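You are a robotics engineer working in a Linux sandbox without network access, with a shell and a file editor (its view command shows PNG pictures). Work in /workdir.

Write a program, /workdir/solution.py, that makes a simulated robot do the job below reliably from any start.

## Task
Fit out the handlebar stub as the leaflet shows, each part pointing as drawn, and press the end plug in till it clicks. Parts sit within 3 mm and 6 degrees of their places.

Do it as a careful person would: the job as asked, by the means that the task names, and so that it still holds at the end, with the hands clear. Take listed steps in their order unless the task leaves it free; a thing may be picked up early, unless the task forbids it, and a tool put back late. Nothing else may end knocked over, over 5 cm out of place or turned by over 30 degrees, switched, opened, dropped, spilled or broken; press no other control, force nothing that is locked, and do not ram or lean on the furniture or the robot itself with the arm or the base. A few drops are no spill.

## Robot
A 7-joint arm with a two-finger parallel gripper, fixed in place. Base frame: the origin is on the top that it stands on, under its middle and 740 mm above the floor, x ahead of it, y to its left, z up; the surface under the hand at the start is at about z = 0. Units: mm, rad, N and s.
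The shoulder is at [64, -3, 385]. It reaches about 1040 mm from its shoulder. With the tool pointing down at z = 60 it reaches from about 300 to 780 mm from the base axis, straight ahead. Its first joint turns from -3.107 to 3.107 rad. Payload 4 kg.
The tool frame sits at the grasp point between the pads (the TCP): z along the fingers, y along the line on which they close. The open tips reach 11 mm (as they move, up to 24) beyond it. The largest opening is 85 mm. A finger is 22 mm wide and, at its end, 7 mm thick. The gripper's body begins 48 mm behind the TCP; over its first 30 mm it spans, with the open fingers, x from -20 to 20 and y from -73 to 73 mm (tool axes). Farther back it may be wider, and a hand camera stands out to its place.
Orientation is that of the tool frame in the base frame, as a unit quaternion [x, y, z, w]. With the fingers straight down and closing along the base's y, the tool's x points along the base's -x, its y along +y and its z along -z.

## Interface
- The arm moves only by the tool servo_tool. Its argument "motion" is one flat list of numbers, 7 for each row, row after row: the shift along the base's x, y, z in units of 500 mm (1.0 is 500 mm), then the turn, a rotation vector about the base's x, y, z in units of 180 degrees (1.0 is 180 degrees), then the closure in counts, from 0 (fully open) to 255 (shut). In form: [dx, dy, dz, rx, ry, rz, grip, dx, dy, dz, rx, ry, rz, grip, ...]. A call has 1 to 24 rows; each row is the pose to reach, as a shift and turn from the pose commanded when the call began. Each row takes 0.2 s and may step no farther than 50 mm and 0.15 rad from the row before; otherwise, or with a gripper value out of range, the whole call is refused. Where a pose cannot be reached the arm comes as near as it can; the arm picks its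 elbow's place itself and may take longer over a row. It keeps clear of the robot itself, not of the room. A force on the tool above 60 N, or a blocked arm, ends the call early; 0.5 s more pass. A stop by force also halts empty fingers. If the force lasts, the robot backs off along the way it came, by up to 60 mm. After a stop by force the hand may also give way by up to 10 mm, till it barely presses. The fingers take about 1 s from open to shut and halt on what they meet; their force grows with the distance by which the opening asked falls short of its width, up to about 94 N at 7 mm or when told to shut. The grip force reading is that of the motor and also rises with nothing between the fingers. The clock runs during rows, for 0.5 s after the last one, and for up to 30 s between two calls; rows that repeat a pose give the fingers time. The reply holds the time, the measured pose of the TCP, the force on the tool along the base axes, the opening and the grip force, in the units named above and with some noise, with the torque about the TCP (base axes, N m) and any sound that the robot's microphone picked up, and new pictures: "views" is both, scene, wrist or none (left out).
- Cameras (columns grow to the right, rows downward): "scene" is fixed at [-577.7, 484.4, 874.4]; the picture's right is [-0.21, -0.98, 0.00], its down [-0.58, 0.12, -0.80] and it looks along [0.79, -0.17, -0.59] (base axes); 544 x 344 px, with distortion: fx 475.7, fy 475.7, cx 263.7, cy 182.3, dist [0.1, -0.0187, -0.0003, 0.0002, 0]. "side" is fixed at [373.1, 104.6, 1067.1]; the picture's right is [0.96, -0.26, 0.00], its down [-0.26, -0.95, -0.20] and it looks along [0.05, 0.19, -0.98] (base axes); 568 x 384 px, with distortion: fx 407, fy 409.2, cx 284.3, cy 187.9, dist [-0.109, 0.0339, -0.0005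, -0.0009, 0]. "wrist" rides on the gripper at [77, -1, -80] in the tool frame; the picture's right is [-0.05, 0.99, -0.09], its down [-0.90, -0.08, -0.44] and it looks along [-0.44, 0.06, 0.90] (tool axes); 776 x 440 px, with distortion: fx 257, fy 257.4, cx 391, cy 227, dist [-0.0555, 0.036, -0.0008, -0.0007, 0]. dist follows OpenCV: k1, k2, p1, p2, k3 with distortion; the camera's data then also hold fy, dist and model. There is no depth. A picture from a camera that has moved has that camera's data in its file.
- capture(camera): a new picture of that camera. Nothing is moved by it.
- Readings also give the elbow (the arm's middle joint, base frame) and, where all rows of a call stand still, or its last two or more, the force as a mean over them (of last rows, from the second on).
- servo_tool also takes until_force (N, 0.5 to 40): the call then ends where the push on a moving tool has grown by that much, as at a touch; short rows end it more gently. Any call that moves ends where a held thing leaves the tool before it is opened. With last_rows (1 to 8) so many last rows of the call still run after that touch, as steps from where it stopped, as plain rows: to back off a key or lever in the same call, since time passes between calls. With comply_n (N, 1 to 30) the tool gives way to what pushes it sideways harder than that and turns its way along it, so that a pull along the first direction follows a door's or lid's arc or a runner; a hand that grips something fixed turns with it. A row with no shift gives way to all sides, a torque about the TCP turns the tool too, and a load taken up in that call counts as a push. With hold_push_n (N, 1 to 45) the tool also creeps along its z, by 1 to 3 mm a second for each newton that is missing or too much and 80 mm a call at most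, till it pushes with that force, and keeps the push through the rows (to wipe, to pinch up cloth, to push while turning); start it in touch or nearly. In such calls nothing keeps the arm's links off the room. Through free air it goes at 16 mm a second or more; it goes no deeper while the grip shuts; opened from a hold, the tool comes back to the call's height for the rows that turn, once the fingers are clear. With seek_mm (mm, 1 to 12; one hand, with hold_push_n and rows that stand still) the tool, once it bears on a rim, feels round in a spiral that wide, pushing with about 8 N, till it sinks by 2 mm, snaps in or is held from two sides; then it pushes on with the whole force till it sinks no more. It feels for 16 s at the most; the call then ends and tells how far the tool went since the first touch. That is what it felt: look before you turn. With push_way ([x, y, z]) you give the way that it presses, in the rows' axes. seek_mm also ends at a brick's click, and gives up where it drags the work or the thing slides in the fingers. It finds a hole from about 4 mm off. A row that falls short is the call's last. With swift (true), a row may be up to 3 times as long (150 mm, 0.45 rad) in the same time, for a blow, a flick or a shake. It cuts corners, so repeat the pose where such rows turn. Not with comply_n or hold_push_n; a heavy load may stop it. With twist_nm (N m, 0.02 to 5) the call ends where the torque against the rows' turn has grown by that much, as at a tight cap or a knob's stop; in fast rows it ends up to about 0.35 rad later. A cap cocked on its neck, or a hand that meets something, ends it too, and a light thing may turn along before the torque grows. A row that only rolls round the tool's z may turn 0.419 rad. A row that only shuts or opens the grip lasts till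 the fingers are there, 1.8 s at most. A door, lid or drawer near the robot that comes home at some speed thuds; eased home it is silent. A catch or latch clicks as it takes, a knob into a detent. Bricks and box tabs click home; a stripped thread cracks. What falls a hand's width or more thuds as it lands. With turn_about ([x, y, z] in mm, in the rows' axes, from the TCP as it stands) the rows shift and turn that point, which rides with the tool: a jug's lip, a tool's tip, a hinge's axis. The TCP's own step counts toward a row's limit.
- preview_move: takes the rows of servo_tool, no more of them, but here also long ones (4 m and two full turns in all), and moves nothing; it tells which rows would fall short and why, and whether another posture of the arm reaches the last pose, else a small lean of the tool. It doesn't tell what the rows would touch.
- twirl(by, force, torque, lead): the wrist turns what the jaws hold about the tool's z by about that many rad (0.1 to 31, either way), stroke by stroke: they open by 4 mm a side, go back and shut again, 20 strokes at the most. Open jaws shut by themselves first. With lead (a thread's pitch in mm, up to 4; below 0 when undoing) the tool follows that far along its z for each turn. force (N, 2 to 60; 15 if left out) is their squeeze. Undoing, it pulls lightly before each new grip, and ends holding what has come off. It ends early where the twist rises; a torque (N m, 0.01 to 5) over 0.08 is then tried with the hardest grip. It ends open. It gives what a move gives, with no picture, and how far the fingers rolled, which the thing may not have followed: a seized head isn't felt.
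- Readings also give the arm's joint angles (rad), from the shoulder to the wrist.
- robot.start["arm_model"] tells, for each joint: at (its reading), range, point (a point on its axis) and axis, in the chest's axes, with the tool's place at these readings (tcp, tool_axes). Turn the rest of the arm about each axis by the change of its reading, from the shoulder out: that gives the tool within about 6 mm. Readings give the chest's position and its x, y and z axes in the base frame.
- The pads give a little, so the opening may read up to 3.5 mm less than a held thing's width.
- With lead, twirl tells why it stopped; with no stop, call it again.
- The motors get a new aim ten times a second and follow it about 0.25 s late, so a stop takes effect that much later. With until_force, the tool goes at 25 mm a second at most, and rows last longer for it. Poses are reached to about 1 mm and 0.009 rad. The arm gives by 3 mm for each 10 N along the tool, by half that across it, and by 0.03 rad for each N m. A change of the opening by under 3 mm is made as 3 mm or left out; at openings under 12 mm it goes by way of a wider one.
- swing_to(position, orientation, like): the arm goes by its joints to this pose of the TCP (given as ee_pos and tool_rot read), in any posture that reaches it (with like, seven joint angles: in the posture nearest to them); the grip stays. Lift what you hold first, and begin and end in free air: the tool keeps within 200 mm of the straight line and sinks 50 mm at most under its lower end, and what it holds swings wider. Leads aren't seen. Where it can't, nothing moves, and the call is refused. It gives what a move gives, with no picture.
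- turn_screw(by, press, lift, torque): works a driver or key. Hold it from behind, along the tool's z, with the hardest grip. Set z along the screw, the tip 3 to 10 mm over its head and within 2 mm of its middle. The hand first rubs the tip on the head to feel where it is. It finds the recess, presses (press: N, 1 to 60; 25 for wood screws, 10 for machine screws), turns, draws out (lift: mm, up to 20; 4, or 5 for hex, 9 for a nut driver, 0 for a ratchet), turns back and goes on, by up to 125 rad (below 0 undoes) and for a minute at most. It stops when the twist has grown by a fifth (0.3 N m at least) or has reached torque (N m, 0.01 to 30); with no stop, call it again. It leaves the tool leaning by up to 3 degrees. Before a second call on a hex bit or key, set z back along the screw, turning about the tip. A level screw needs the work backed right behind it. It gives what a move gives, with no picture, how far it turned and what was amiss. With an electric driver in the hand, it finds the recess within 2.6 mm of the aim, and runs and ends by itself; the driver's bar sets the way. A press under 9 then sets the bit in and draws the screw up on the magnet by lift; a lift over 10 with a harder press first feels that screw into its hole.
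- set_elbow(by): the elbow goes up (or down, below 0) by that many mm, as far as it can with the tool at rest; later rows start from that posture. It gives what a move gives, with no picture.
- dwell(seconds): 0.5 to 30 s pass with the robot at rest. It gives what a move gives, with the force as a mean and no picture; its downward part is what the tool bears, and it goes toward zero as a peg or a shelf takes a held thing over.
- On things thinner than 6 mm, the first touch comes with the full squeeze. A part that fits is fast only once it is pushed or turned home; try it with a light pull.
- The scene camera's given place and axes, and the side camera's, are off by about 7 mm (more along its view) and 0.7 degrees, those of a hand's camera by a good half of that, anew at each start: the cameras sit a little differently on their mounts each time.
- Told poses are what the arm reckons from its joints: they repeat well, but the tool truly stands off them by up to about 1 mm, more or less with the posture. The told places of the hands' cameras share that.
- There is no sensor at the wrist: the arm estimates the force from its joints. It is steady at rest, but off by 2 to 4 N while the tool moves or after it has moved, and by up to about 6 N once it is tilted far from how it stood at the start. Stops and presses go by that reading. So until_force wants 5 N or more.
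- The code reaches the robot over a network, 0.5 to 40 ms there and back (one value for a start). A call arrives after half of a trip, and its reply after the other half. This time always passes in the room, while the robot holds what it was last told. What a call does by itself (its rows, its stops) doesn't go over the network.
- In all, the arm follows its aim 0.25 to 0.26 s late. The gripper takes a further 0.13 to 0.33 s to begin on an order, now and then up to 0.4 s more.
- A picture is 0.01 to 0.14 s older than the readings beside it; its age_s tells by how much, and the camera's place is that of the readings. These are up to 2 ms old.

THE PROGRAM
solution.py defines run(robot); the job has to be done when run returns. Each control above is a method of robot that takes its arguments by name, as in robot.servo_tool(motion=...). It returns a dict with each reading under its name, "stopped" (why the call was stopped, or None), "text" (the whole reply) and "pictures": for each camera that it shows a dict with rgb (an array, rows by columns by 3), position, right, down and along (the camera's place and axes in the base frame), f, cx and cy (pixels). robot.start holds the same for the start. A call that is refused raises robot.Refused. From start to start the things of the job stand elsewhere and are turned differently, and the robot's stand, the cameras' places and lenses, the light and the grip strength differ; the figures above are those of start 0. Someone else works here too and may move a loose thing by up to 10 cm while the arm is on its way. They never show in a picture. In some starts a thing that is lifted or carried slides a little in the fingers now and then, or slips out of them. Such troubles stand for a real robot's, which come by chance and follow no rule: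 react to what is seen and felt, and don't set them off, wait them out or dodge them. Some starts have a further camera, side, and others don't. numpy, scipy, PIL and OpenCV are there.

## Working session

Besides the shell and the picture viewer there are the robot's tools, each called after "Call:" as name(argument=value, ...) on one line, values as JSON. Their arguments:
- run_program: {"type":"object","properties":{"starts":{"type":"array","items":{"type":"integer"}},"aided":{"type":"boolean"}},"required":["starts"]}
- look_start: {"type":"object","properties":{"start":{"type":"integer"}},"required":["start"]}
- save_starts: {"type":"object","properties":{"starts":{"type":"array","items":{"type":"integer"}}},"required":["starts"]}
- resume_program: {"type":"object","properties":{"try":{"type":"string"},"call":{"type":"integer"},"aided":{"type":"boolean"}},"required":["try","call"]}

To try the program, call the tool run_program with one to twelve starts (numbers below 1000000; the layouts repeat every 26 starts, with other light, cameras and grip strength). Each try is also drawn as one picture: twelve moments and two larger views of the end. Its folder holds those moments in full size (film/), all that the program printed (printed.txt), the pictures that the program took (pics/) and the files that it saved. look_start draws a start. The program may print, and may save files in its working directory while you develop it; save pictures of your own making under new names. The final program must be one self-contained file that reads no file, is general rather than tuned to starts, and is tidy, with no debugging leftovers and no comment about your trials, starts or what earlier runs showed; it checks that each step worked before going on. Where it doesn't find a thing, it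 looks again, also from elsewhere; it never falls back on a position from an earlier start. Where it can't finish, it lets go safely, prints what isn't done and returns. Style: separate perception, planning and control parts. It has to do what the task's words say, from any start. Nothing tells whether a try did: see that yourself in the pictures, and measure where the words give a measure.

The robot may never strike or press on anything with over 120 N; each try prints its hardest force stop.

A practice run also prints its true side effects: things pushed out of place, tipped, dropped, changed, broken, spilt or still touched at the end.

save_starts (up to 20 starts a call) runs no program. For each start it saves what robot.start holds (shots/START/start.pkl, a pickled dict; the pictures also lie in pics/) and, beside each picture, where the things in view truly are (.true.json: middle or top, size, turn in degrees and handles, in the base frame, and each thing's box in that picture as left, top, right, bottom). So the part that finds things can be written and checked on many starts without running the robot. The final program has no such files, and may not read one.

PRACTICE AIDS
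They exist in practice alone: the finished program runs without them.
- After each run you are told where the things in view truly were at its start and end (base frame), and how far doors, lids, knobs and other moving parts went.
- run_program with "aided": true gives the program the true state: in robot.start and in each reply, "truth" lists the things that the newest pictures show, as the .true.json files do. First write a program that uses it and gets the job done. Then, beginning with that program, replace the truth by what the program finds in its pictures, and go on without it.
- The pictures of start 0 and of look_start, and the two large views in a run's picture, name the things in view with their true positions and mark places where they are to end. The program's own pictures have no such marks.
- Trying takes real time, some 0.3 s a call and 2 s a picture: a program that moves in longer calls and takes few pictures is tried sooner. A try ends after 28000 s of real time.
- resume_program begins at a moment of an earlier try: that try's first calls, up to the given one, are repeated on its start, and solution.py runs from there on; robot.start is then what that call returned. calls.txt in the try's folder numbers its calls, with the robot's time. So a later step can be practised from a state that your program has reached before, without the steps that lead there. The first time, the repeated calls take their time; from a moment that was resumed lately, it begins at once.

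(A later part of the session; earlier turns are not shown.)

View /workdir/v/a.png

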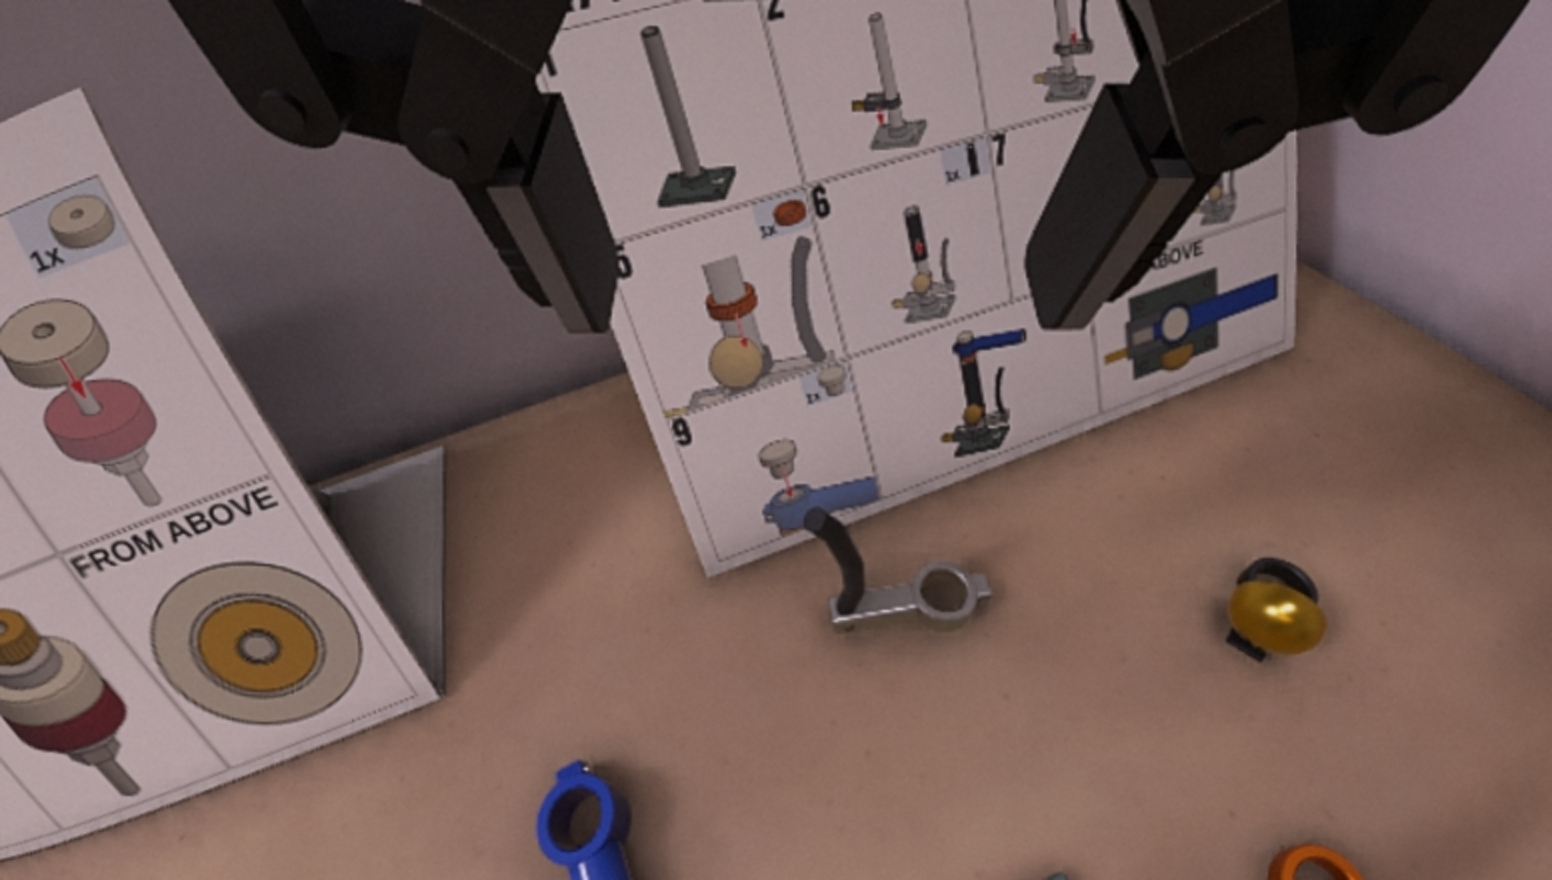

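```bash
cd /workdir; cat > dev/lib0.py <<'E'
import numpy as np, pickle, cv2
from scipy.spatial.transform import Rotation as Rot
def rv(v): return cv2.Rodrigues(np.asarray(v,float))[0]
def rz(a): return rv([0,0,a])
def logm(R): return Rot.from_matrix(R).as_rotvec()
def tool(yaw,tilt=0):
    "tool x at yaw (deg); tilt>0 lowers the camera side"
    return rz(np.radians(yaw))@rv([0,np.radians(tilt),0])@np.diag([1.,-1,-1])
class Kin:
    def __init__(s,st):
        m=st['arm_model']; c=np.array(st['chest position'])
        s.q0=np.array(m['at']); s.P=np.array(m['point'])+c; s.A=np.array(m['axis']); s.A/=np.linalg.norm(s.A,axis=1)[:,None]
        s.t=np.array(m['tcp'])+c; s.R=Rot.from_quat(st['tool_rot']).as_matrix(); s.rng=np.array(m['range'])
    def fk(s,q):
        R=np.eye(3); t=np.zeros(3); P=[];A=[]
        for i in range(7):
            P.append(R@s.P[i]+t); A.append(R@s.A[i])
            Ri=rv(s.A[i]*(q[i]-s.q0[i])); t=t+R@(s.P[i]-Ri@s.P[i]); R=R@Ri
        return R@s.t+t,R@s.R,np.array(P),np.array(A)
    def ik(s,p,R):
        w=p-R[:,2]*310; az=np.arctan2(w[1],w[0]-60); y=np.arctan2(R[1,0],R[0,0])
        q=np.array([az,0.6,0,1.4,0,1.1,(y-az+np.pi)%(2*np.pi)-np.pi])
        for it in range(60):
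            t,Rq,P,A=s.fk(q)
            e=np.r_[(p-t)/300,logm(R@Rq.T)]
            if np.abs(e).max()<1e-4: break
            J=np.vstack([np.cross(A,t-P).T/300,A.T]); J[:,2]=0
            d=J.T@np.linalg.solve(J@J.T+1e-3*np.eye(6),e)
            q=q+d*min(1,0.4/np.abs(d).max())
        q=(q+np.pi)%(2*np.pi)-np.pi
        return q,np.abs(e).max()
class Arm:
    def __init__(s,robot):
        s.r=robot; s.last=robot.start; s.log=[]
        s.kin=Kin(robot.start) if 'arm_model' in robot.start else None
        s.sync(); s.g=0
        w=robot.start['pictures'].get('wrist')
        if w:
            s.cp=s.R.T@(w['position']-s.p); s.cR=s.R.T@np.array([w['right'],w['down'],w['along']]).T
    def sync(s):
        s.p=np.array(s.last['ee_pos'],float); s.R=Rot.from_quat(s.last['tool_rot']).as_matrix()
    def swing(s,p,R):
        p=np.array(p,float); q,e=s.kin.ik(p,R)
        try: s.last=s.r.swing_to(position=[float(x) for x in p],orientation=[float(x) for x in Rot.from_matrix(R).as_quat()],like=[float(x) for x in q])
        except s.r.Refused as ex:
            print('refused',ex,q.round(2),e); return None
        s.p=p; s.R=R
        print('swing',q.round(2),round(e,4),s.last['joint angles'],s.err(),s.last['time_s'],s.last['stopped'])
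        return s.last
    def err(s):
        return (np.array(s.last['ee_pos'])-s.p).round(1), np.degrees(logm(Rot.from_quat(s.last['tool_rot']).as_matrix()@s.R.T)).round(2)
    def move(s,p=None,R=None,g=None,step=45,hold=0,**kw):
        p=s.p if p is None else np.array(p,float); R=s.R if R is None else R
        if g is not None: s.g=g
        while True:
            d=p-s.p; w=logm(R@s.R.T)
            n=max(1,int(np.ceil(max(np.linalg.norm(d)/step,np.linalg.norm(w)/0.14))))
            m=min(n,24-hold); rows=[]
            for i in list(range(1,m+1))+[m]*hold:
                rows+=list(d*i/n/500)+list(w*i/n/np.pi)+[s.g]
            k=dict(kw)
            if m<n: k.pop('views',None)
            s.last=s.r.servo_tool(motion=[float(x) for x in rows],**k)
            s.p=s.p+d*m/n; s.R=rv(w*m/n)@s.R
            if s.last['pictures']: s.log.append(s.last)
            if s.last['stopped'] or 'out of reach' in s.last['text']:
                print('STOP',s.last['stopped'],[l for l in s.last['text'].split('\n') if 'reach' in l])
                s.sync()
                return s.last
            if m==n: return s.last
    def brief(s,tag=''):
        r=s.last
        known=('stopped','text','time_s','ee_pos','tool_rot','wrist_force','wrist_torque','grip_width','grip_force','joint angles','elbow','chest position','chest axes','pictures','truth')
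        print(tag,r['time_s'],r['ee_pos'],*s.err(),'F',r['wrist_force'],r['wrist_torque'],'w',r['grip_width'],r['grip_force'],{k:v for k,v in r.items() if k not in known})
    def viewpose(s,target,R,dist,up=0.0):
        "tcp so that target is on the optical axis (shifted up in picture)"
        d=s.cR@np.array([0,-up,1.]); d/=np.linalg.norm(d)
        return np.array(target)-R@(s.cp+d*dist)
    def save(s): pickle.dump(s.log,open('log.pkl','wb'))
E
cat dev/lib0.py > solution.py; cat >> solution.py <<'E'
def run(robot):
    a=Arm(robot)
    print(robot.start.get('truth'))
    a.move([450,200,400])
    a.swing([520,250,400],tool(-90,0))
    R=tool(-93,33)
    for x,z in ((640,130),(530,200),(750,200),(750,80),(530,80)):
        y=490+z*0.55-(x-640)*0.05
        a.move(a.viewpose([x,y,z],R,300 if x==640 else 190,0.25),R,views='wrist',hold=1); a.brief()
    a.save()
E
python3 - <<'E'
import pickle,cv2,numpy as np,json
for i in range(40):
    s=pickle.load(open(f'shots/{i}/start.pkl','rb'))
    w=s['pictures']['wrist']; g=cv2.cvtColor(w['rgb'],cv2.COLOR_RGB2GRAY).astype(np.float32)
    L=np.abs(cv2.Laplacian(g,cv2.CV_32F)); G=np.hypot(cv2.Sobel(g,5,1,0),cv2.Sobel(g,5,0,1))
    T={}
    for c in s['pictures']:
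        for t in json.load(open(f'shots/{i}/pics/000_{c}.true.json'))['things']: T[(t['name'],tuple(t['centre']))]=t
    print(i,w['f'],'sharp %.2f noise %.1f mean %.0f'%(np.percentile(L,99.8)/np.percentile(G,99.8),np.median(L),g.mean()),'L',[t['size'][0] for t in T.values() if t['name']=='blue bar end'],'tilt',max(t['tilt'] for t in T.values()),'far',[(t['name'],int(np.hypot(t['centre'][0]-60,t['centre'][1]))) for t in T.values() if 'leaf' not in t['name'] and np.hypot(t['centre'][0]-60,t['centre'][1])>720])
E
```

```text
0 257.0 sharp 0.13 noise 2.0 mean 103 L [131.0] tilt 1 far []
1 256.5 sharp 0.25 noise 4.0 mean 95 L [142.0] tilt 1 far [('brake lever', 727), ('brass bell', 804), ('lock ring', 882)]
2 187.3 sharp 0.22 noise 2.0 mean 94 L [144.0] tilt 1 far [('brass bell', 737)]
3 255.2 sharp 0.24 noise 5.0 mean 81 L [148.0] tilt 1 far [('gear shifter', 798)]
4 236.9 sharp 0.14 noise 4.0 mean 71 L [138.0] tilt 1 far [('rubber grip', 735)]
5 193.2 sharp 0.14 noise 2.0 mean 104 L [141.0] tilt 1 far []
6 200.6 sharp 0.20 noise 2.0 mean 87 L [146.0] tilt 1 far [('blue bar end', 817)]
7 211.8 sharp 0.17 noise 4.0 mean 130 L [142.0] tilt 1 far []
8 283.4 sharp 0.18 noise 2.0 mean 112 L [140.0] tilt 1 far []
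9 169.7 sharp 0.20 noise 2.0 mean 90 L [127.0] tilt 1 far [('lock ring', 759)]
10 221.1 sharp 0.19 noise 2.0 mean 106 L [138.0] tilt 1 far [('brass bell', 763)]
11 282.1 sharp 0.17 noise 2.0 mean 74 L [132.0] tilt 1 far []
12 204.3 sharp 0.23 noise 5.0 mean 115 L [148.0] tilt 1 far [('gear shifter', 821), ('lock ring', 810)]
13 184.5 sharp 0.25 noise 3.0 mean 115 L [138.0] tilt 1 far [('brass bell', 837), ('lock ring', 757)]
14 208.7 sharp 0.14 noise 2.0 mean 94 L [129.0] tilt 1 far []
15 192.7 sharp 0.19 noise 4.0 mean 88 L [134.0] tilt 1 far [('gear shifter', 728)]
16 206.9 sharp 0.15 noise 3.0 mean 89 L [133.0] tilt 1 far [('brass bell', 847)]
17 169.8 sharp 0.19 noise 5.0 mean 98 L [126.0] tilt 1 far [('gear shifter', 731)]
18 233.9 sharp 0.20 noise 3.0 mean 105 L [134.0] tilt 1 far [('lock ring', 750), ('blue bar end', 771)]
19 175.1 sharp 0.19 noise 3.0 mean 101 L [146.0] tilt 1 far []
20 235.8 sharp 0.17 noise 5.0 mean 117 L [135.0] tilt 1 far [('gear shifter', 720)]
21 261.4 sharp 0.23 noise 4.0 mean 98 L [148.0] tilt 1 far [('gear shifter', 720), ('lock ring', 781)]
22 253.1 sharp 0.12 noise 3.0 mean 103 L [131.0] tilt 1 far []
23 245.3 sharp 0.23 noise 2.0 mean 124 L [139.0] tilt 1 far []
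24 200.9 sharp 0.14 noise 2.0 mean 80 L [147.0] tilt 1 far [('brass bell', 755)]
25 168.8 sharp 0.11 noise 2.0 mean 87 L [133.0] tilt 1 far []
26 189.7 sharp 0.15 noise 2.0 mean 105 L [131.0] tilt 1 far []
27 225.7 sharp 0.15 noise 3.0 mean 100 L [142.0] tilt 1 far [('brake lever', 727), ('brass bell', 804), ('lock ring', 882)]
28 307.8 sharp 0.18 noise 3.0 mean 119 L [144.0] tilt 1 far [('brass bell', 737)]
29 215.3 sharp 0.18 noise 2.0 mean 101 L [148.0] tilt 1 far [('gear shifter', 798)]
30 197.1 sharp 0.13 noise 3.0 mean 90 L [138.0] tilt 1 far [('rubber grip', 735)]
31 176.8 sharp 0.26 noise 2.0 mean 88 L [141.0] tilt 1 far []
32 184.9 sharp 0.20 noise 4.0 mean 104 L [146.0] tilt 1 far [('blue bar end', 817)]
33 222.4 sharp 0.22 noise 3.0 mean 94 L [142.0] tilt 1 far []
34 213.3 sharp 0.25 noise 4.0 mean 82 L [140.0] tilt 1 far []
35 251.6 sharp 0.18 noise 3.0 mean 95 L [127.0] tilt 1 far [('lock ring', 759)]
36 225.0 sharp 0.11 noise 3.0 mean 84 L [138.0] tilt 1 far [('brass bell', 763)]
37 187.0 sharp 0.16 noise 3.0 mean 99 L [132.0] tilt 1 far []
38 187.4 sharp 0.28 noise 3.0 mean 104 L [148.0] tilt 1 far [('gear shifter', 821), ('lock ring', 810)]
39 227.9 sharp 0.16 noise 5.0 mean 90 L [138.0] tilt 1 far [('brass bell', 837), ('lock ring', 757)]
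```

Call:
run_program(starts=[8])

```text
start 8: the program ran to its end; ended at 26 s after 7 calls; force stops 0; side effects: none; picture: runs/004_start8/film.png
truly, at the start (base frame, mm): gear shifter middle [571.0, 126.0, 6.0], turned -112.0 degrees; brake lever middle [515.0, 429.0, 53.0], turned 165.0 degrees; brass bell middle [673.0, 349.0, 19.0], turned -68.0 degrees; lock ring middle [409.0, 79.0, 4.0], turned 85.0 degrees; rubber grip middle [394.0, 207.0, 48.0], turned -64.0 degrees; lock ring middle [598.0, 257.0, 4.0], turned 67.0 degrees; blue bar end middle [344.0, 353.0, 11.0], turned -85.0 degrees; end plug middle [697.0, 160.0, 11.0], turned 95.0 degrees; brass thumb nut middle [178.0, 266.0, 102.0], turned -1.0 degrees; clamping flange middle [178.0, 266.0, 90.0], turned -1.0 degrees; felt wheel middle [178.0, 266.0, 78.0], turned -1.0 degrees; worn wheel middle [178.0, 266.0, 61.0], turned -1.0 degrees; handlebar leaflet middle [641.0, 576.0, 132.0], turned -3.0 degrees
truly, at the end (base frame, mm): gear shifter middle [571.0, 126.0, 6.0], turned -112.0 degrees; brake lever middle [515.0, 429.0, 53.0], turned 165.0 degrees; brass bell middle [673.0, 349.0, 19.0], turned -68.0 degrees; lock ring middle [409.0, 79.0, 4.0], turned 85.0 degrees; rubber grip middle [394.0, 207.0, 48.0], turned -64.0 degrees; lock ring middle [598.0, 257.0, 4.0], turned 67.0 degrees; blue bar end middle [344.0, 353.0, 11.0], turned -85.0 degrees; end plug middle [697.0, 160.0, 11.0], turned 95.0 degrees; handlebar leaflet middle [641.0, 576.0, 132.0], turned -3.0 degrees; brass thumb nut middle [178.0, 266.0, 102.0], turned -1.0 degrees; clamping flange middle [178.0, 266.0, 90.0], turned -1.0 degrees
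None
swing [ 0.5   0.53  0.    1.17 -0.    1.45 -2.07] 0.0 [0.513, 0.525, 0.031, 1.171, -0.016, 1.443, -2.058] (array([-0.2,  0.2,  0.1]), array([ 0.08, -0.08, -0.16])) 14.9 None
 16.8 [650.0, 454.8, 310.7] [ 0.1 -0.3 -0.7] [-0.23  0.11  0.07] F [1.8, -1.8, 0.3] [0.19, -0.02, 0.14] w 85.3 0.0 {"joints allow a turn about the tool's z of": [1.222, -5.585]}
 18.5 [539.7, 578.2, 305.2] [-0.4  0.   0.2] [-0.13  0.01  0.13] F [0.0, -1.9, -0.7] [0.36, -0.13, -0.09] w 85.3 0.0 {"joints allow a turn about the tool's z of": [1.047, -5.934]}
STOP None ['out of reach, approached as far as the arm can: row 3 (row 3: joint 4 at its end (1 is at the shoulder); short by 13.0 mm and 0.0 rad)']
 20.6 [659.5, 571.0, 304.4] [0. 0. 0.] [0. 0. 0.] F [0.4, -1.5, -1.5] [0.46, -0.22, 0.02] w 85.3 0.0 {'out of reach, approached as far as the arm can': 'row 3 (row 3: joint 4 at its end (1 is at the shoulder); short by 13.0 mm and 0.0 rad)', "joints allow a turn about the tool's z of": [0.698, -5.236]}
STOP None ['out of reach, approached as far as the arm can: row 2 (row 2: joint 4 at its end (1 is at the shoulder); short by 43.0 mm and 0.017 rad)']
 23.2 [682.2, 552.3, 274.3] [0. 0. 0.] [0. 0. 0.] F [0.1, -2.6, -1.4] [0.54, 0.03, 0.05] w 85.3 0.2 {'out of reach, approached as far as the arm can': 'row 2 (row 2: joint 4 at its end (1 is at the shoulder); short by 43.0 mm and 0.017 rad)', "joints allow a turn about the tool's z of": [0.873, -5.236]}
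 25.7 [539.9, 511.5, 185.2] [-0.2 -0.7  0.2] [ 0.28  0.04 -0.28] F [-0.1, -1.0, -1.5] [0.47, -0.08, 0.1] w 85.3 0.0 {"joints allow a turn about the tool's z of": [1.571, -5.934]}
```

```bash
cd /workdir; cat > dev/u.py <<'E'
import pickle, json, numpy as np, cv2, glob
def mont(ims,n):
    ims=list(ims)
    while len(ims)%n: ims.append(np.zeros_like(ims[0]))
    return np.vstack([np.hstack(ims[i:i+n]) for i in range(0,len(ims),n)])
def proj(c,P):
    R=np.array([c['right'],c['down'],c['along']]); X=(np.asarray(P,float)-c['position'])@R.T
    x=X[...,0]/X[...,2]; y=X[...,1]/X[...,2]; r=x*x+y*y; k1,k2,p1,p2,k3=c['dist']
    g=1+k1*r+k2*r*r
    return np.stack([c['f']*(x*g+2*p1*x*y+p2*(r+2*x*x))+c['cx'],c['fy']*(y*g+p1*(r+2*y*y)+2*p2*x*y)+c['cy']],-1)
def show(name,im): cv2.imwrite('/workdir/v/'+name,im[:,:,::-1] if im.ndim==3 else im)
def warp(c,P):
    uv=proj(c,P).astype(np.float32); return cv2.remap(c['rgb'],uv[...,0],uv[...,1],cv2.INTER_CUBIC)
E
ls runs/004_start8; python3 - <<'E'
import sys; sys.path.insert(0,'dev')
from u import *
L=pickle.load(open('runs/004_start8/log.pkl','rb'))
show('a.jpg',mont([cv2.resize(L[i]['pictures']['wrist']['rgb'][::-1,::-1][60:,100:-100],None,fx=1.6,fy=1.6,interpolation=cv2.INTER_CUBIC) for i in (1,2,4,3)],2))
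E
```

```text
calls.txt
film
film.png
log.pkl
pics
printed.txt
solution.py
```

View /workdir/v/a.jpg

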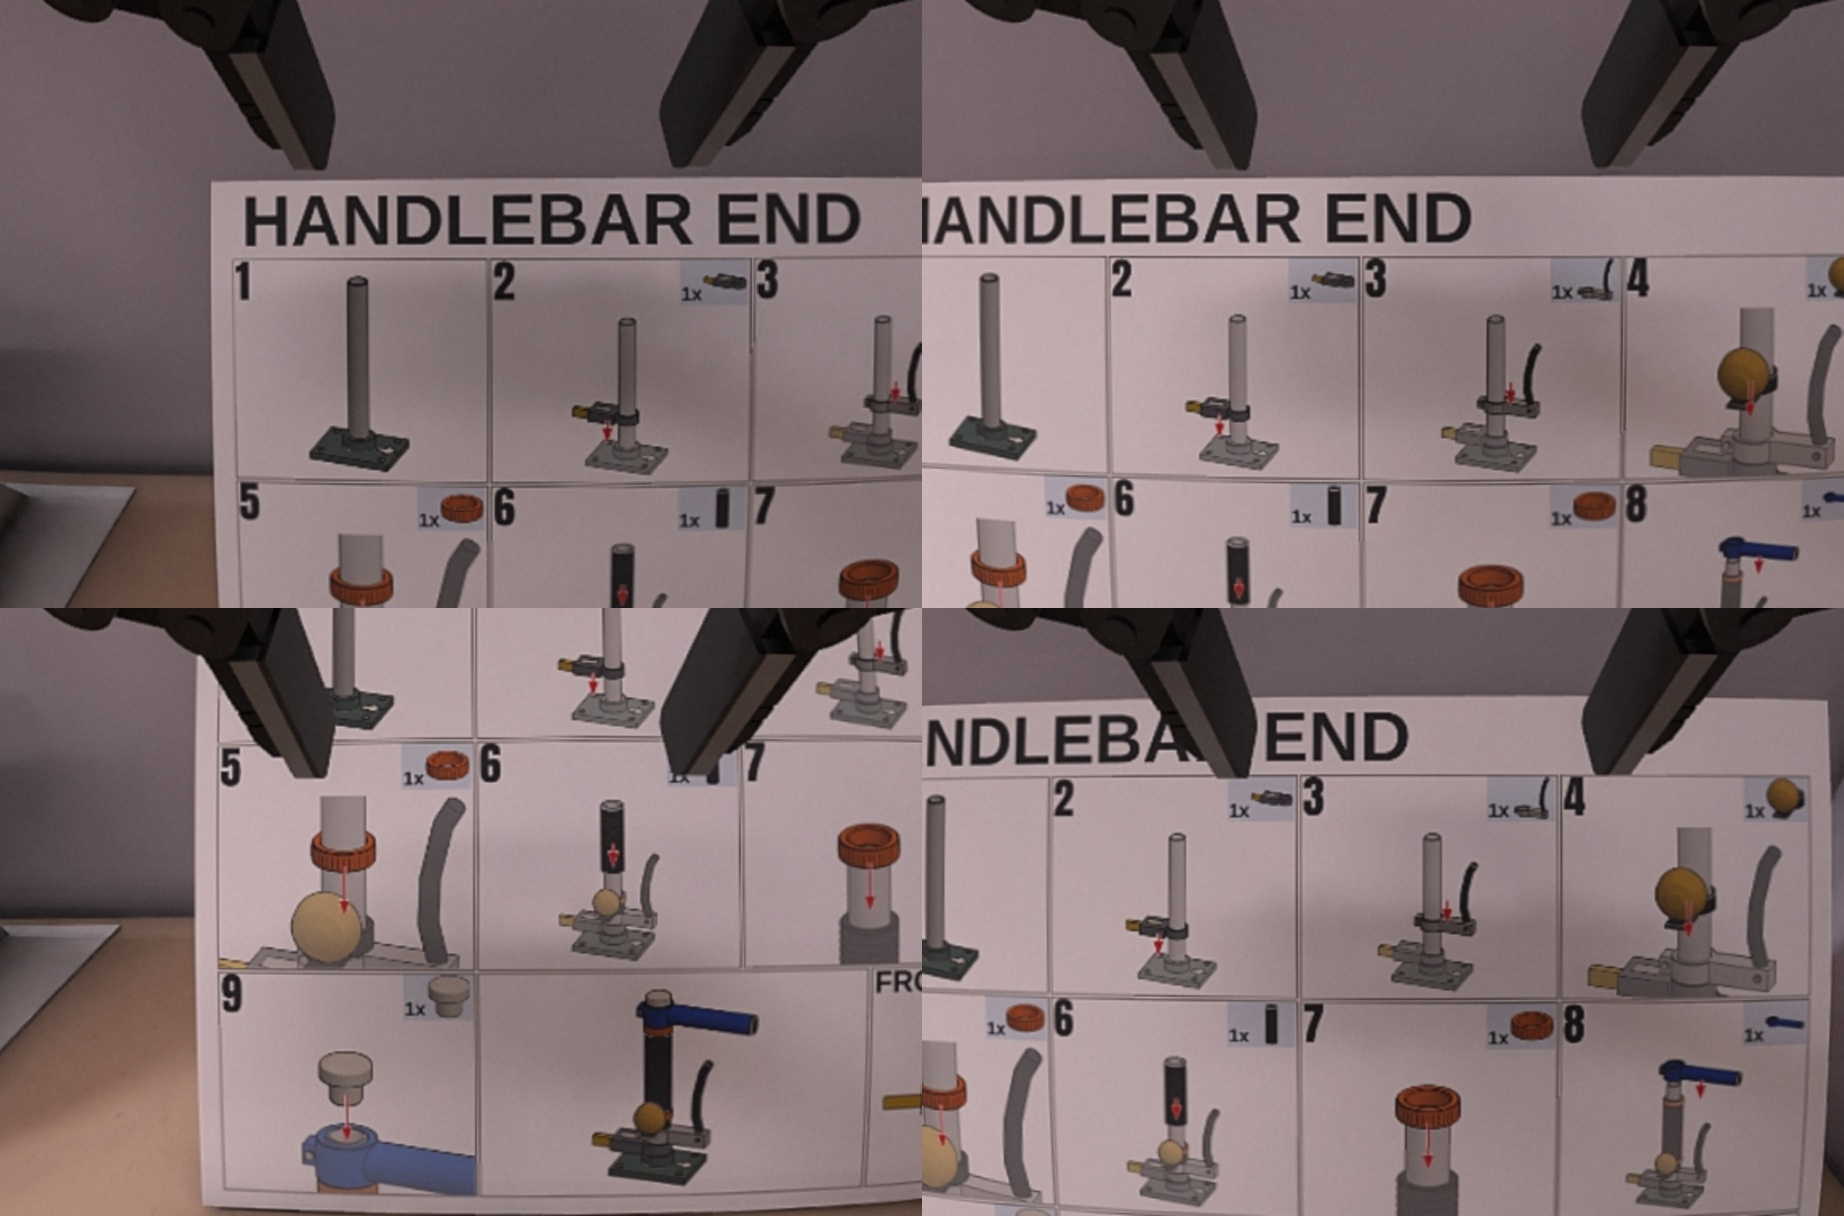

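```bash
cd /workdir; cat >> dev/u.py <<'E'
def ray(c,uv):
    K=np.array([[c['f'],0,c['cx']],[0,c['fy'],c['cy']],[0,0,1]])
    n=cv2.undistortPointsIter(np.asarray(uv,float).reshape(-1,1,2),K,np.array(c['dist']),None,None,(3,30,1e-8))[:,0]
    return np.c_[n,np.ones(len(n))]@np.array([c['right'],c['down'],c['along']])
def onz(c,uv,z):
    d=ray(c,uv); return c['position']+d*((z-c['position'][2])/d[:,2])[:,None]
def truth(i):
    T={}
    for f in glob.glob(f'/workdir/shots/{i}/pics/*.true.json'):
        for t in json.load(open(f))['things']: T[(t['name'],tuple(t['centre']))]=t
    return list(T.values())
def start(i): return pickle.load(open(f'/workdir/shots/{i}/start.pkl','rb'))
E
python3 - <<'E'
import sys; sys.path.insert(0,'dev')
from u import *
c=start(2)['pictures']['wrist']
print(onz(c,[[413,146],[494,125],[464,268]],-5))
E
cat dev/lib0.py > solution.py; cat >> solution.py <<'E'
def run(robot):
    a=Arm(robot)
    print(robot.start.get('truth'))
    a.swing([480,200,400],tool(0,0))
    T={'shifter':(580,274,-2,-47),'lever':(352,162,30,43),'bell':(717,334,12,-171),'ring':(670,104,-4,0),'grip':(336,372,60,0),'bar':(525,144,3,110),'plug':(246,208,3,0)}
    def look(name,t,yaw,tilt,d):
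        R=tool(yaw,tilt); p=a.viewpose(t,R,d,0.2)
        q,e=a.kin.ik(p,R)
        if e>1e-3: print('skip',name,yaw,tilt); return
        hi=p.copy(); hi[2]=max(260,p[2])
        a.swing(hi,R)
        r=a.move(p,R,views='wrist',hold=2); r['name']=name
        r['pictures']['scene']=robot.capture(camera='scene')['pictures']['scene']
        a.move(hi)
    look('shifter',T['shifter'][:3],-47,0,160)
    look('shifter',T['shifter'][:3],10,20,160)
    look('shifter',T['shifter'][:3],-100,15,160)
    look('bell',T['bell'][:3],-81,20,140)
    look('bell',T['bell'][:3],9,-15,140)
    look('bell',T['bell'][:3],-140,20,140)
    look('ring',T['ring'][:3],0,0,135)
    look('ring',T['ring'][:3],-90,25,135)
    look('bar',T['bar'][:3],20,-10,165)
    look('bar',T['bar'][:3],-70,20,165)
    look('bar',T['bar'][:3],-140,15,165)
    look('lever',T['lever'][:3],-47,25,190)
    look('lever',T['lever'][:3],-120,0,200)
    look('lever',T['lever'][:3],133,10,200)
    look('plug',T['plug'][:3],48,0,135)
    look('plug',T['plug'][:3],100,20,135)
    look('grip',T['grip'][:3],-80,20,160)
    look('grip',T['grip'][:3],180,0,160)
    for yaw in (0,-90,170):
        look('top',(445,305,200),yaw,0,170)
    look('plate',(445,305,60),-90,25,290)
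    look('plate',(445,305,60),-10,25,290)
    look('leaf',(730,510,45),-90,30,170)
    a.save()
E
```

```text
[[403.12072476 303.62199156  -5.        ]
 [356.74491372 512.63051829  -5.        ]
 [818.85690746 499.11251885  -5.        ]]
```

```bash
cd /workdir; sed -i 's/(445,305,/(403,304,/g; s/(730,510,45)/(730,530,45)/' solution.py
```

```text
(no output)
```

Call:
run_program(starts=[28], aided=true)

```text
start 28: the program ran to its end; ended at 232 s after 93 calls; force stops 0; side effects: none; picture: runs/005_start28/film.png
truly, at the start (base frame, mm): gear shifter middle [580.0, 274.0, -2.0], turned -47.0 degrees; brake lever middle [352.0, 162.0, 46.0], turned 43.0 degrees; brass bell middle [717.0, 334.0, 12.0], turned -171.0 degrees; lock ring middle [670.0, 104.0, -4.0], turned 131.0 degrees; rubber grip middle [336.0, 372.0, 41.0], turned -132.0 degrees; lock ring middle [496.0, 321.0, -4.0], turned -14.0 degrees; blue bar end middle [525.0, 144.0, 3.0], turned 110.0 degrees; end plug middle [246.0, 208.0, 3.0], turned -142.0 degrees; brass thumb nut middle [111.0, 275.0, 107.0], turned 4.0 degrees; handlebar leaflet middle [583.0, 604.0, 134.0], turned -2.0 degrees; clamping flange middle [111.0, 275.0, 93.0], turned 4.0 degrees; felt wheel middle [111.0, 275.0, 79.0], turned 4.0 degrees; worn wheel middle [111.0, 275.0, 60.0], turned 4.0 degrees
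truly, at the end (base frame, mm): gear shifter middle [580.0, 274.0, -2.0], turned -47.0 degrees; brake lever middle [352.0, 162.0, 46.0], turned 43.0 degrees; brass bell middle [717.0, 334.0, 12.0], turned -171.0 degrees; lock ring middle [670.0, 104.0, -4.0], turned 131.0 degrees; rubber grip middle [336.0, 372.0, 41.0], turned -132.0 degrees; lock ring middle [496.0, 321.0, -4.0], turned -14.0 degrees; blue bar end middle [525.0, 144.0, 3.0], turned 110.0 degrees; end plug middle [246.0, 208.0, 3.0], turned -142.0 degrees; handlebar leaflet middle [583.0, 604.0, 134.0], turned -2.0 degrees; brass thumb nut middle [111.0, 275.0, 107.0], turned 4.0 degrees; clamping flange middle [111.0, 275.0, 93.0], turned 4.0 degrees; felt wheel middle [111.0, 275.0, 79.0], turned 4.0 degrees; worn wheel middle [111.0, 275.0, 60.0], turned 4.0 degrees
663, 0.028] (array([-0.1,  0.3, -0.3]), array([-0.15,  0.2 , -0.25])) 81.6 None
swing [ 0.1   0.64  0.    1.52 -0.38  1.11 -1.13] 0.0 [0.105, 0.637, 0.009, 1.517, -0.386, 1.112, -1.122] (array([-0.2, -0. , -0.3]), array([0.1 , 0.  , 0.26])) 89.3 None
swing [ 0.21  0.47  0.    1.8  -0.2   0.65 -2.51] 0.0 [0.223, 0.466, 0.016, 1.806, -0.218, 0.648, -2.489] (array([-0.4,  0.2, -0.6]), array([ 0.07, -0.15,  0.23])) 97.2 None
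swing [ 0.15  0.46  0.    1.9  -0.41  1.08 -0.72] 0.0 [0.14, 0.457, -0.009, 1.897, -0.403, 1.084, -0.73] (array([-0.2, -0. ,  0.1]), array([ 0.01,  0.22, -0.21])) 106.2 None
swing [ 0.5   0.32  0.    2.01 -0.    0.82 -2.6 ] 0.0 [0.555, 0.318, 0.061, 2.007, -0.023, 0.819, -2.573] (array([-0.1, -0.3, -0.5]), array([-0.26, -0.02,  0.16])) 115.0 None
swing [0.65 0.23 0.   2.15 0.26 0.75 1.48] 0.0 [0.614, 0.236, -0.04, 2.152, 0.269, 0.756, 1.475] (array([0.1, 0.1, 0. ]), array([-0.04,  0.01,  0.15])) 130.0 None
swing [ 0.88  0.07  0.    2.35  0.    0.73 -0.04] 0.0 [0.86, 0.066, -0.017, 2.351, 0.003, 0.719, -0.04] (array([-0.1, -0.3, -0.5]), array([ 0.09, -0.21,  0.16])) 137.7 None
swing [1.05 0.3  0.   2.12 0.26 1.01 0.52] 0.0 [1.059, 0.297, 0.01, 2.126, 0.257, 1.007, 0.524] (array([ 0.1, -0.3, -0.4]), array([ 0.05,  0.1 , -0.13])) 151.2 None
swing [ 0.74  0.44  0.    1.87 -0.47  0.69 -1.78] 0.0 [0.756, 0.443, 0.023, 1.878, -0.489, 0.688, -1.766] (array([-0.2,  0.2, -0.3]), array([ 0.06, -0.24,  0.26])) 162.0 None
swing [0.86 0.54 0.   1.63 0.   0.97 2.28] 0.0001 [0.808, 0.543, -0.075, 1.625, 0.047, 0.977, 2.238] (array([-0.1, -0.4, -0.4]), array([-0.11,  0.11, -0.34])) 176.9 None
swing [ 0.79  0.45  0.    1.71 -0.    0.99 -0.79] 0.0 [0.801, 0.445, 0.019, 1.712, -0.01, 0.983, -0.775] (array([ 0.4,  0.6, -0.4]), array([0.11, 0.  , 0.23])) 189.0 None
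swing [ 0.75  0.54  0.    1.55 -0.    1.05 -2.33] 0.0 [0.778, 0.538, 0.033, 1.553, -0.019, 1.052, -2.311] (array([-0.1,  0.1, -0.6]), array([-0.08, -0.08, -0.  ])) 195.9 None
swing [0.65 0.5  0.   1.62 0.   1.02 2.31] 0.0 [0.604, 0.503, -0.075, 1.618, 0.04, 1.023, 2.271] (array([-0. ,  0.3, -0.2]), array([ 0.11, -0.01, -0.33])) 211.7 None
swing [ 0.24  0.39  0.    2.02 -0.66  0.74 -1.31] 0.0 [0.253, 0.391, 0.023, 2.018, -0.665, 0.744, -1.304] (array([-0.2, -0.2, -0.2]), array([-0.09,  0.06,  0.1 ])) 224.6 None
swing [ 0.47  0.9   0.    1.01 -0.26  1.59 -0.6 ] 0.0 [0.464, 0.908, -0.007, 1.004, -0.255, 1.592, -0.604] (array([-0.2,  0.7, -0.5]), array([ 0.02,  0.28, -0.11])) 229.7 None
skip leaf -90 30
```

```bash
cd /workdir; grep -v ^swing runs/005_start28/printed.txt | cut -c1-300; python3 - <<'E'
import sys; sys.path.insert(0,'dev')
from u import *
L=pickle.load(open('runs/005_start28/log.pkl','rb'))
print([r['name'] for r in L])
c=L[0]['pictures']['wrist']; u0,v0=int(c['cx']),int(c['cy']-0.2*c['f'])
ims=[cv2.resize(r['pictures']['wrist']['rgb'][v0-110:v0+110,u0-130:u0+130],None,fx=1.7,fy=1.7,interpolation=cv2.INTER_CUBIC) for r in L]
show('a.jpg',mont(ims[:12],4)); show('b.jpg',mont(ims[12:],4))
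E
```

```text
[{'name': 'gear shifter', 'centre': [580.0, 274.0, -2.0], 'size': [92.0, 34.0, 15.0], 'yaw': -47.0, 'tilt': 0, 'foot_top_z': [-9.0, 6.0]}, {'name': 'brake lever', 'centre': [352.0, 162.0, 46.0], 'size': [92.0, 33.0, 110.0], 'yaw': 43.0, 'tilt': 0, 'foot_top_z': [-9.0, 101.0]}, {'name': 'brass bell',
refused it found no way there; nothing moved [ 0.35  1.38  0.   -0.09 -0.35  1.76 -1.85] 0.027632553985004808
STOP None ['out of reach, approached as far as the arm can: row 5 (row 5: joint 4 at its end (1 is at the shoulder); short by 25.0 mm and 0.0 rad)']
skip leaf -90 30
['shifter', 'shifter', 'shifter', 'bell', 'bell', 'bell', 'ring', 'ring', 'bar', 'bar', 'bar', 'lever', 'lever', 'lever', 'plug', 'plug', 'grip', 'grip', 'top', 'top', 'top', 'plate', 'plate']
```

View /workdir/v/a.jpg

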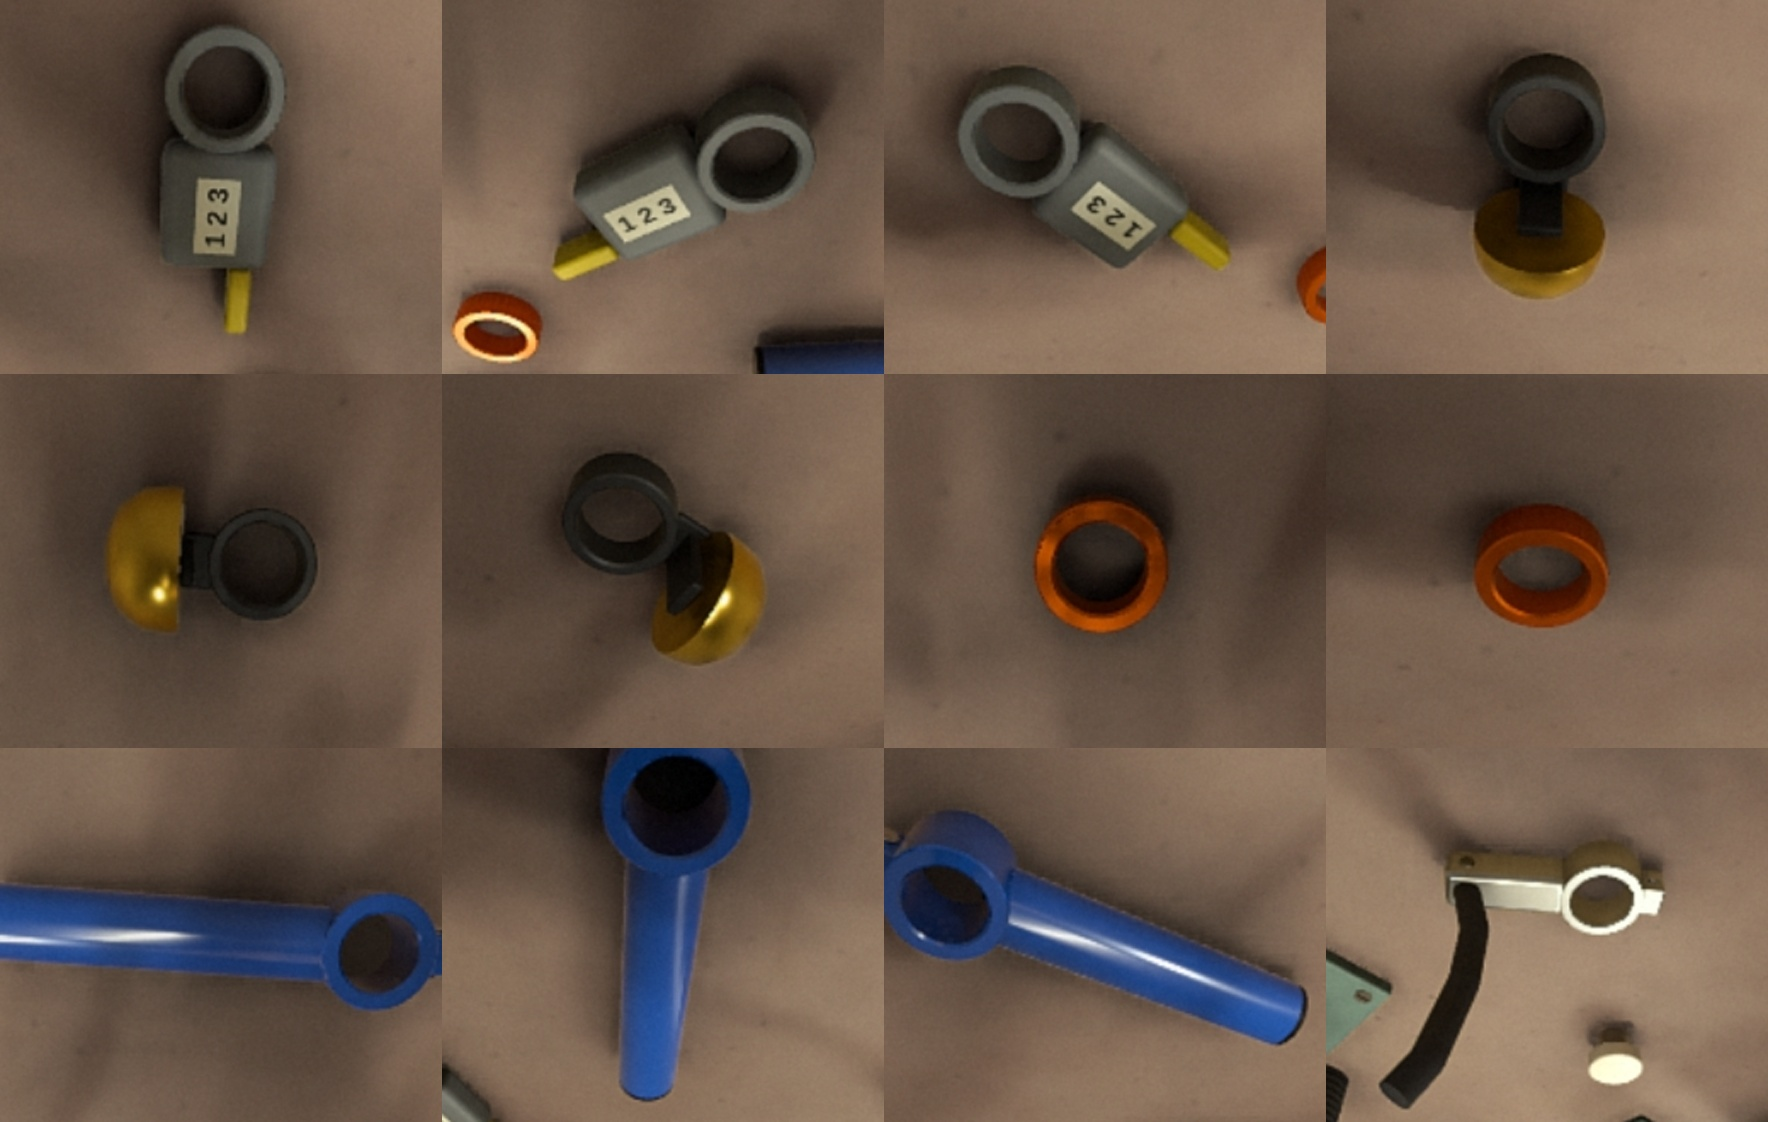

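View /workdir/v/b.jpg

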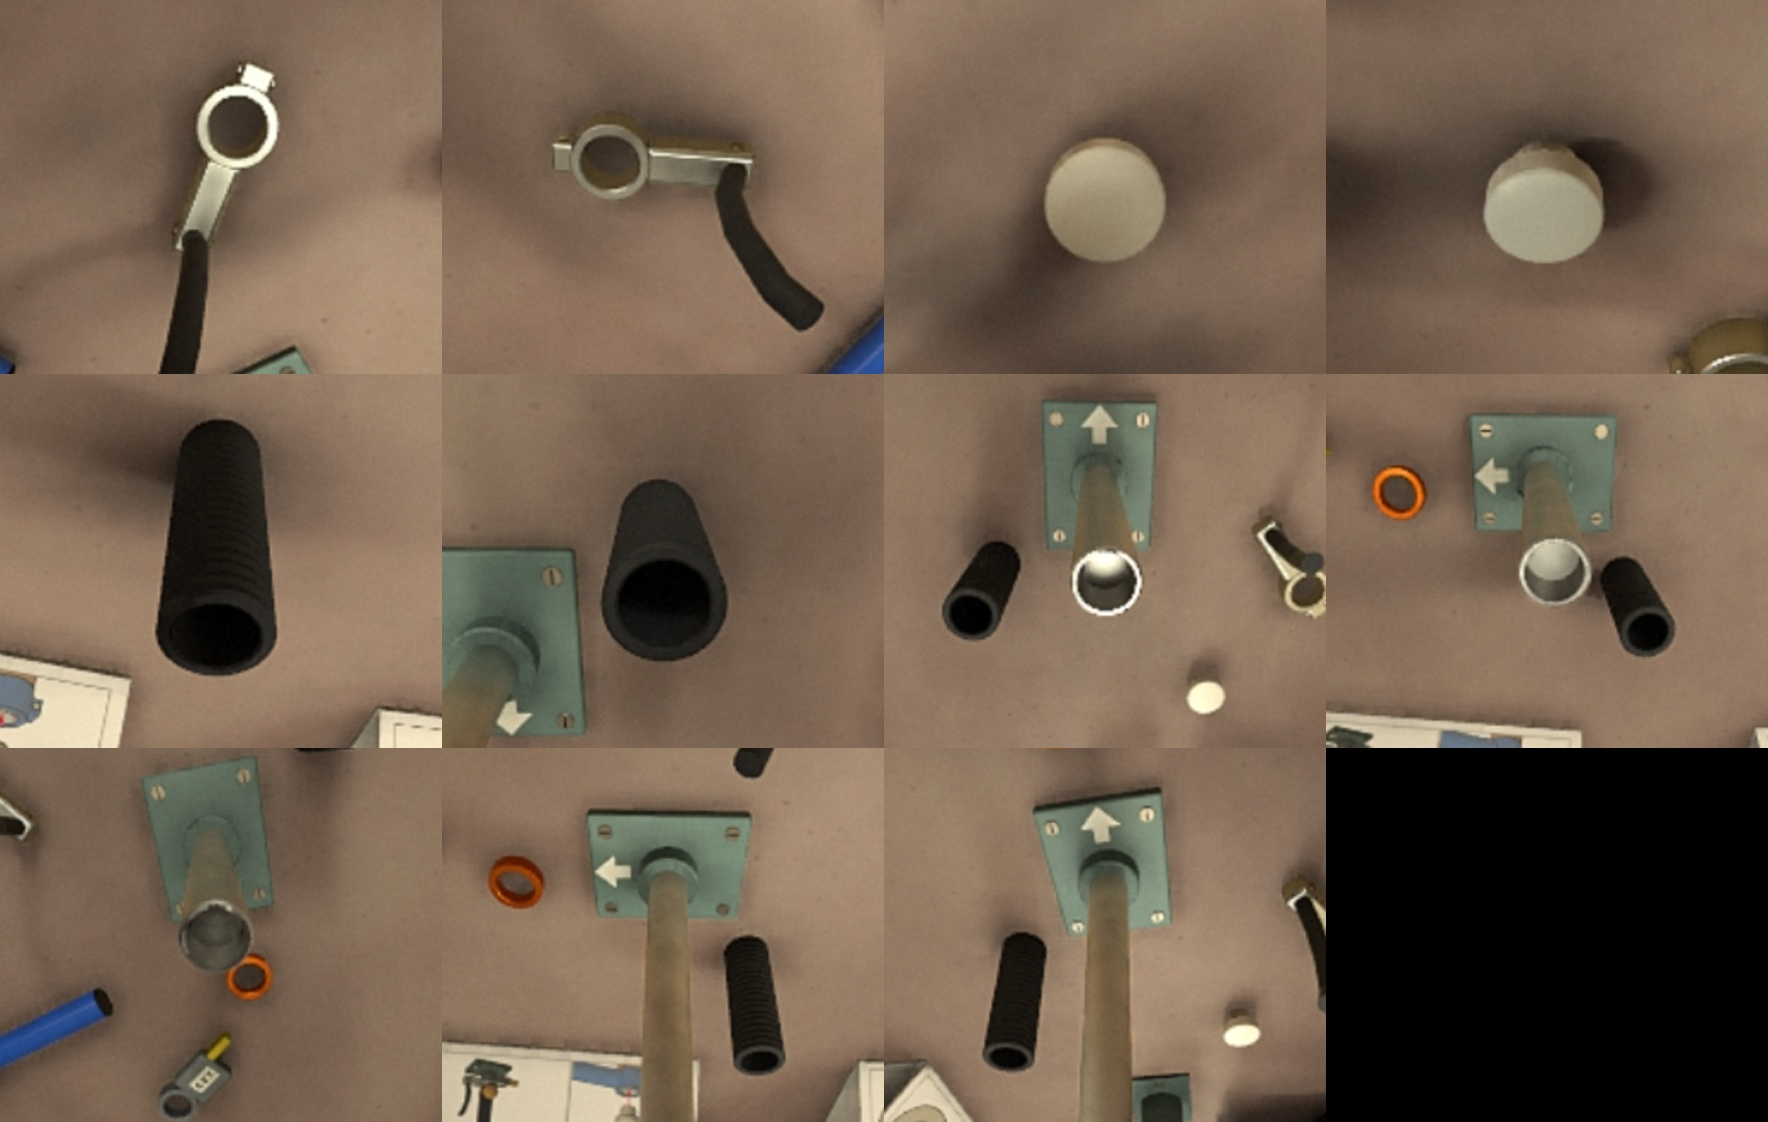

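```bash
cd /workdir; cat dev/lib0.py > solution.py; cat >> solution.py <<'E'
def run(robot):
    a=Arm(robot)
    c=robot.start['pictures']['scene']
    out=[]
    # leaflet of start 11
    u=rz(np.radians(-52)); t=np.array([701,-117,0])+u@[115,-70,35]
    R=tool(-142,25); p=a.viewpose(t,R,175,0.2)
    a.swing([p[0],p[1],330],R); r=a.move(p,hold=2,views='wrist'); a.move([p[0],p[1],380])
    mid=c['position']+c['along']*520
    for k,(x,y) in enumerate([(c['right'],None),(-c['along'],None),(-c['right'],None),(c['along'],None)]):
        z=c['down']; R=np.array([x,np.cross(z,x),z]).T; R=Rot.from_matrix(R).as_matrix()
        if a.swing(mid+z*100,R) is None: continue
        for g in (0,100,160,215,255):
            r=a.move(g=g,hold=3,views='scene'); a.brief(g)
    a.save()
E
```

```text
(no output)
```

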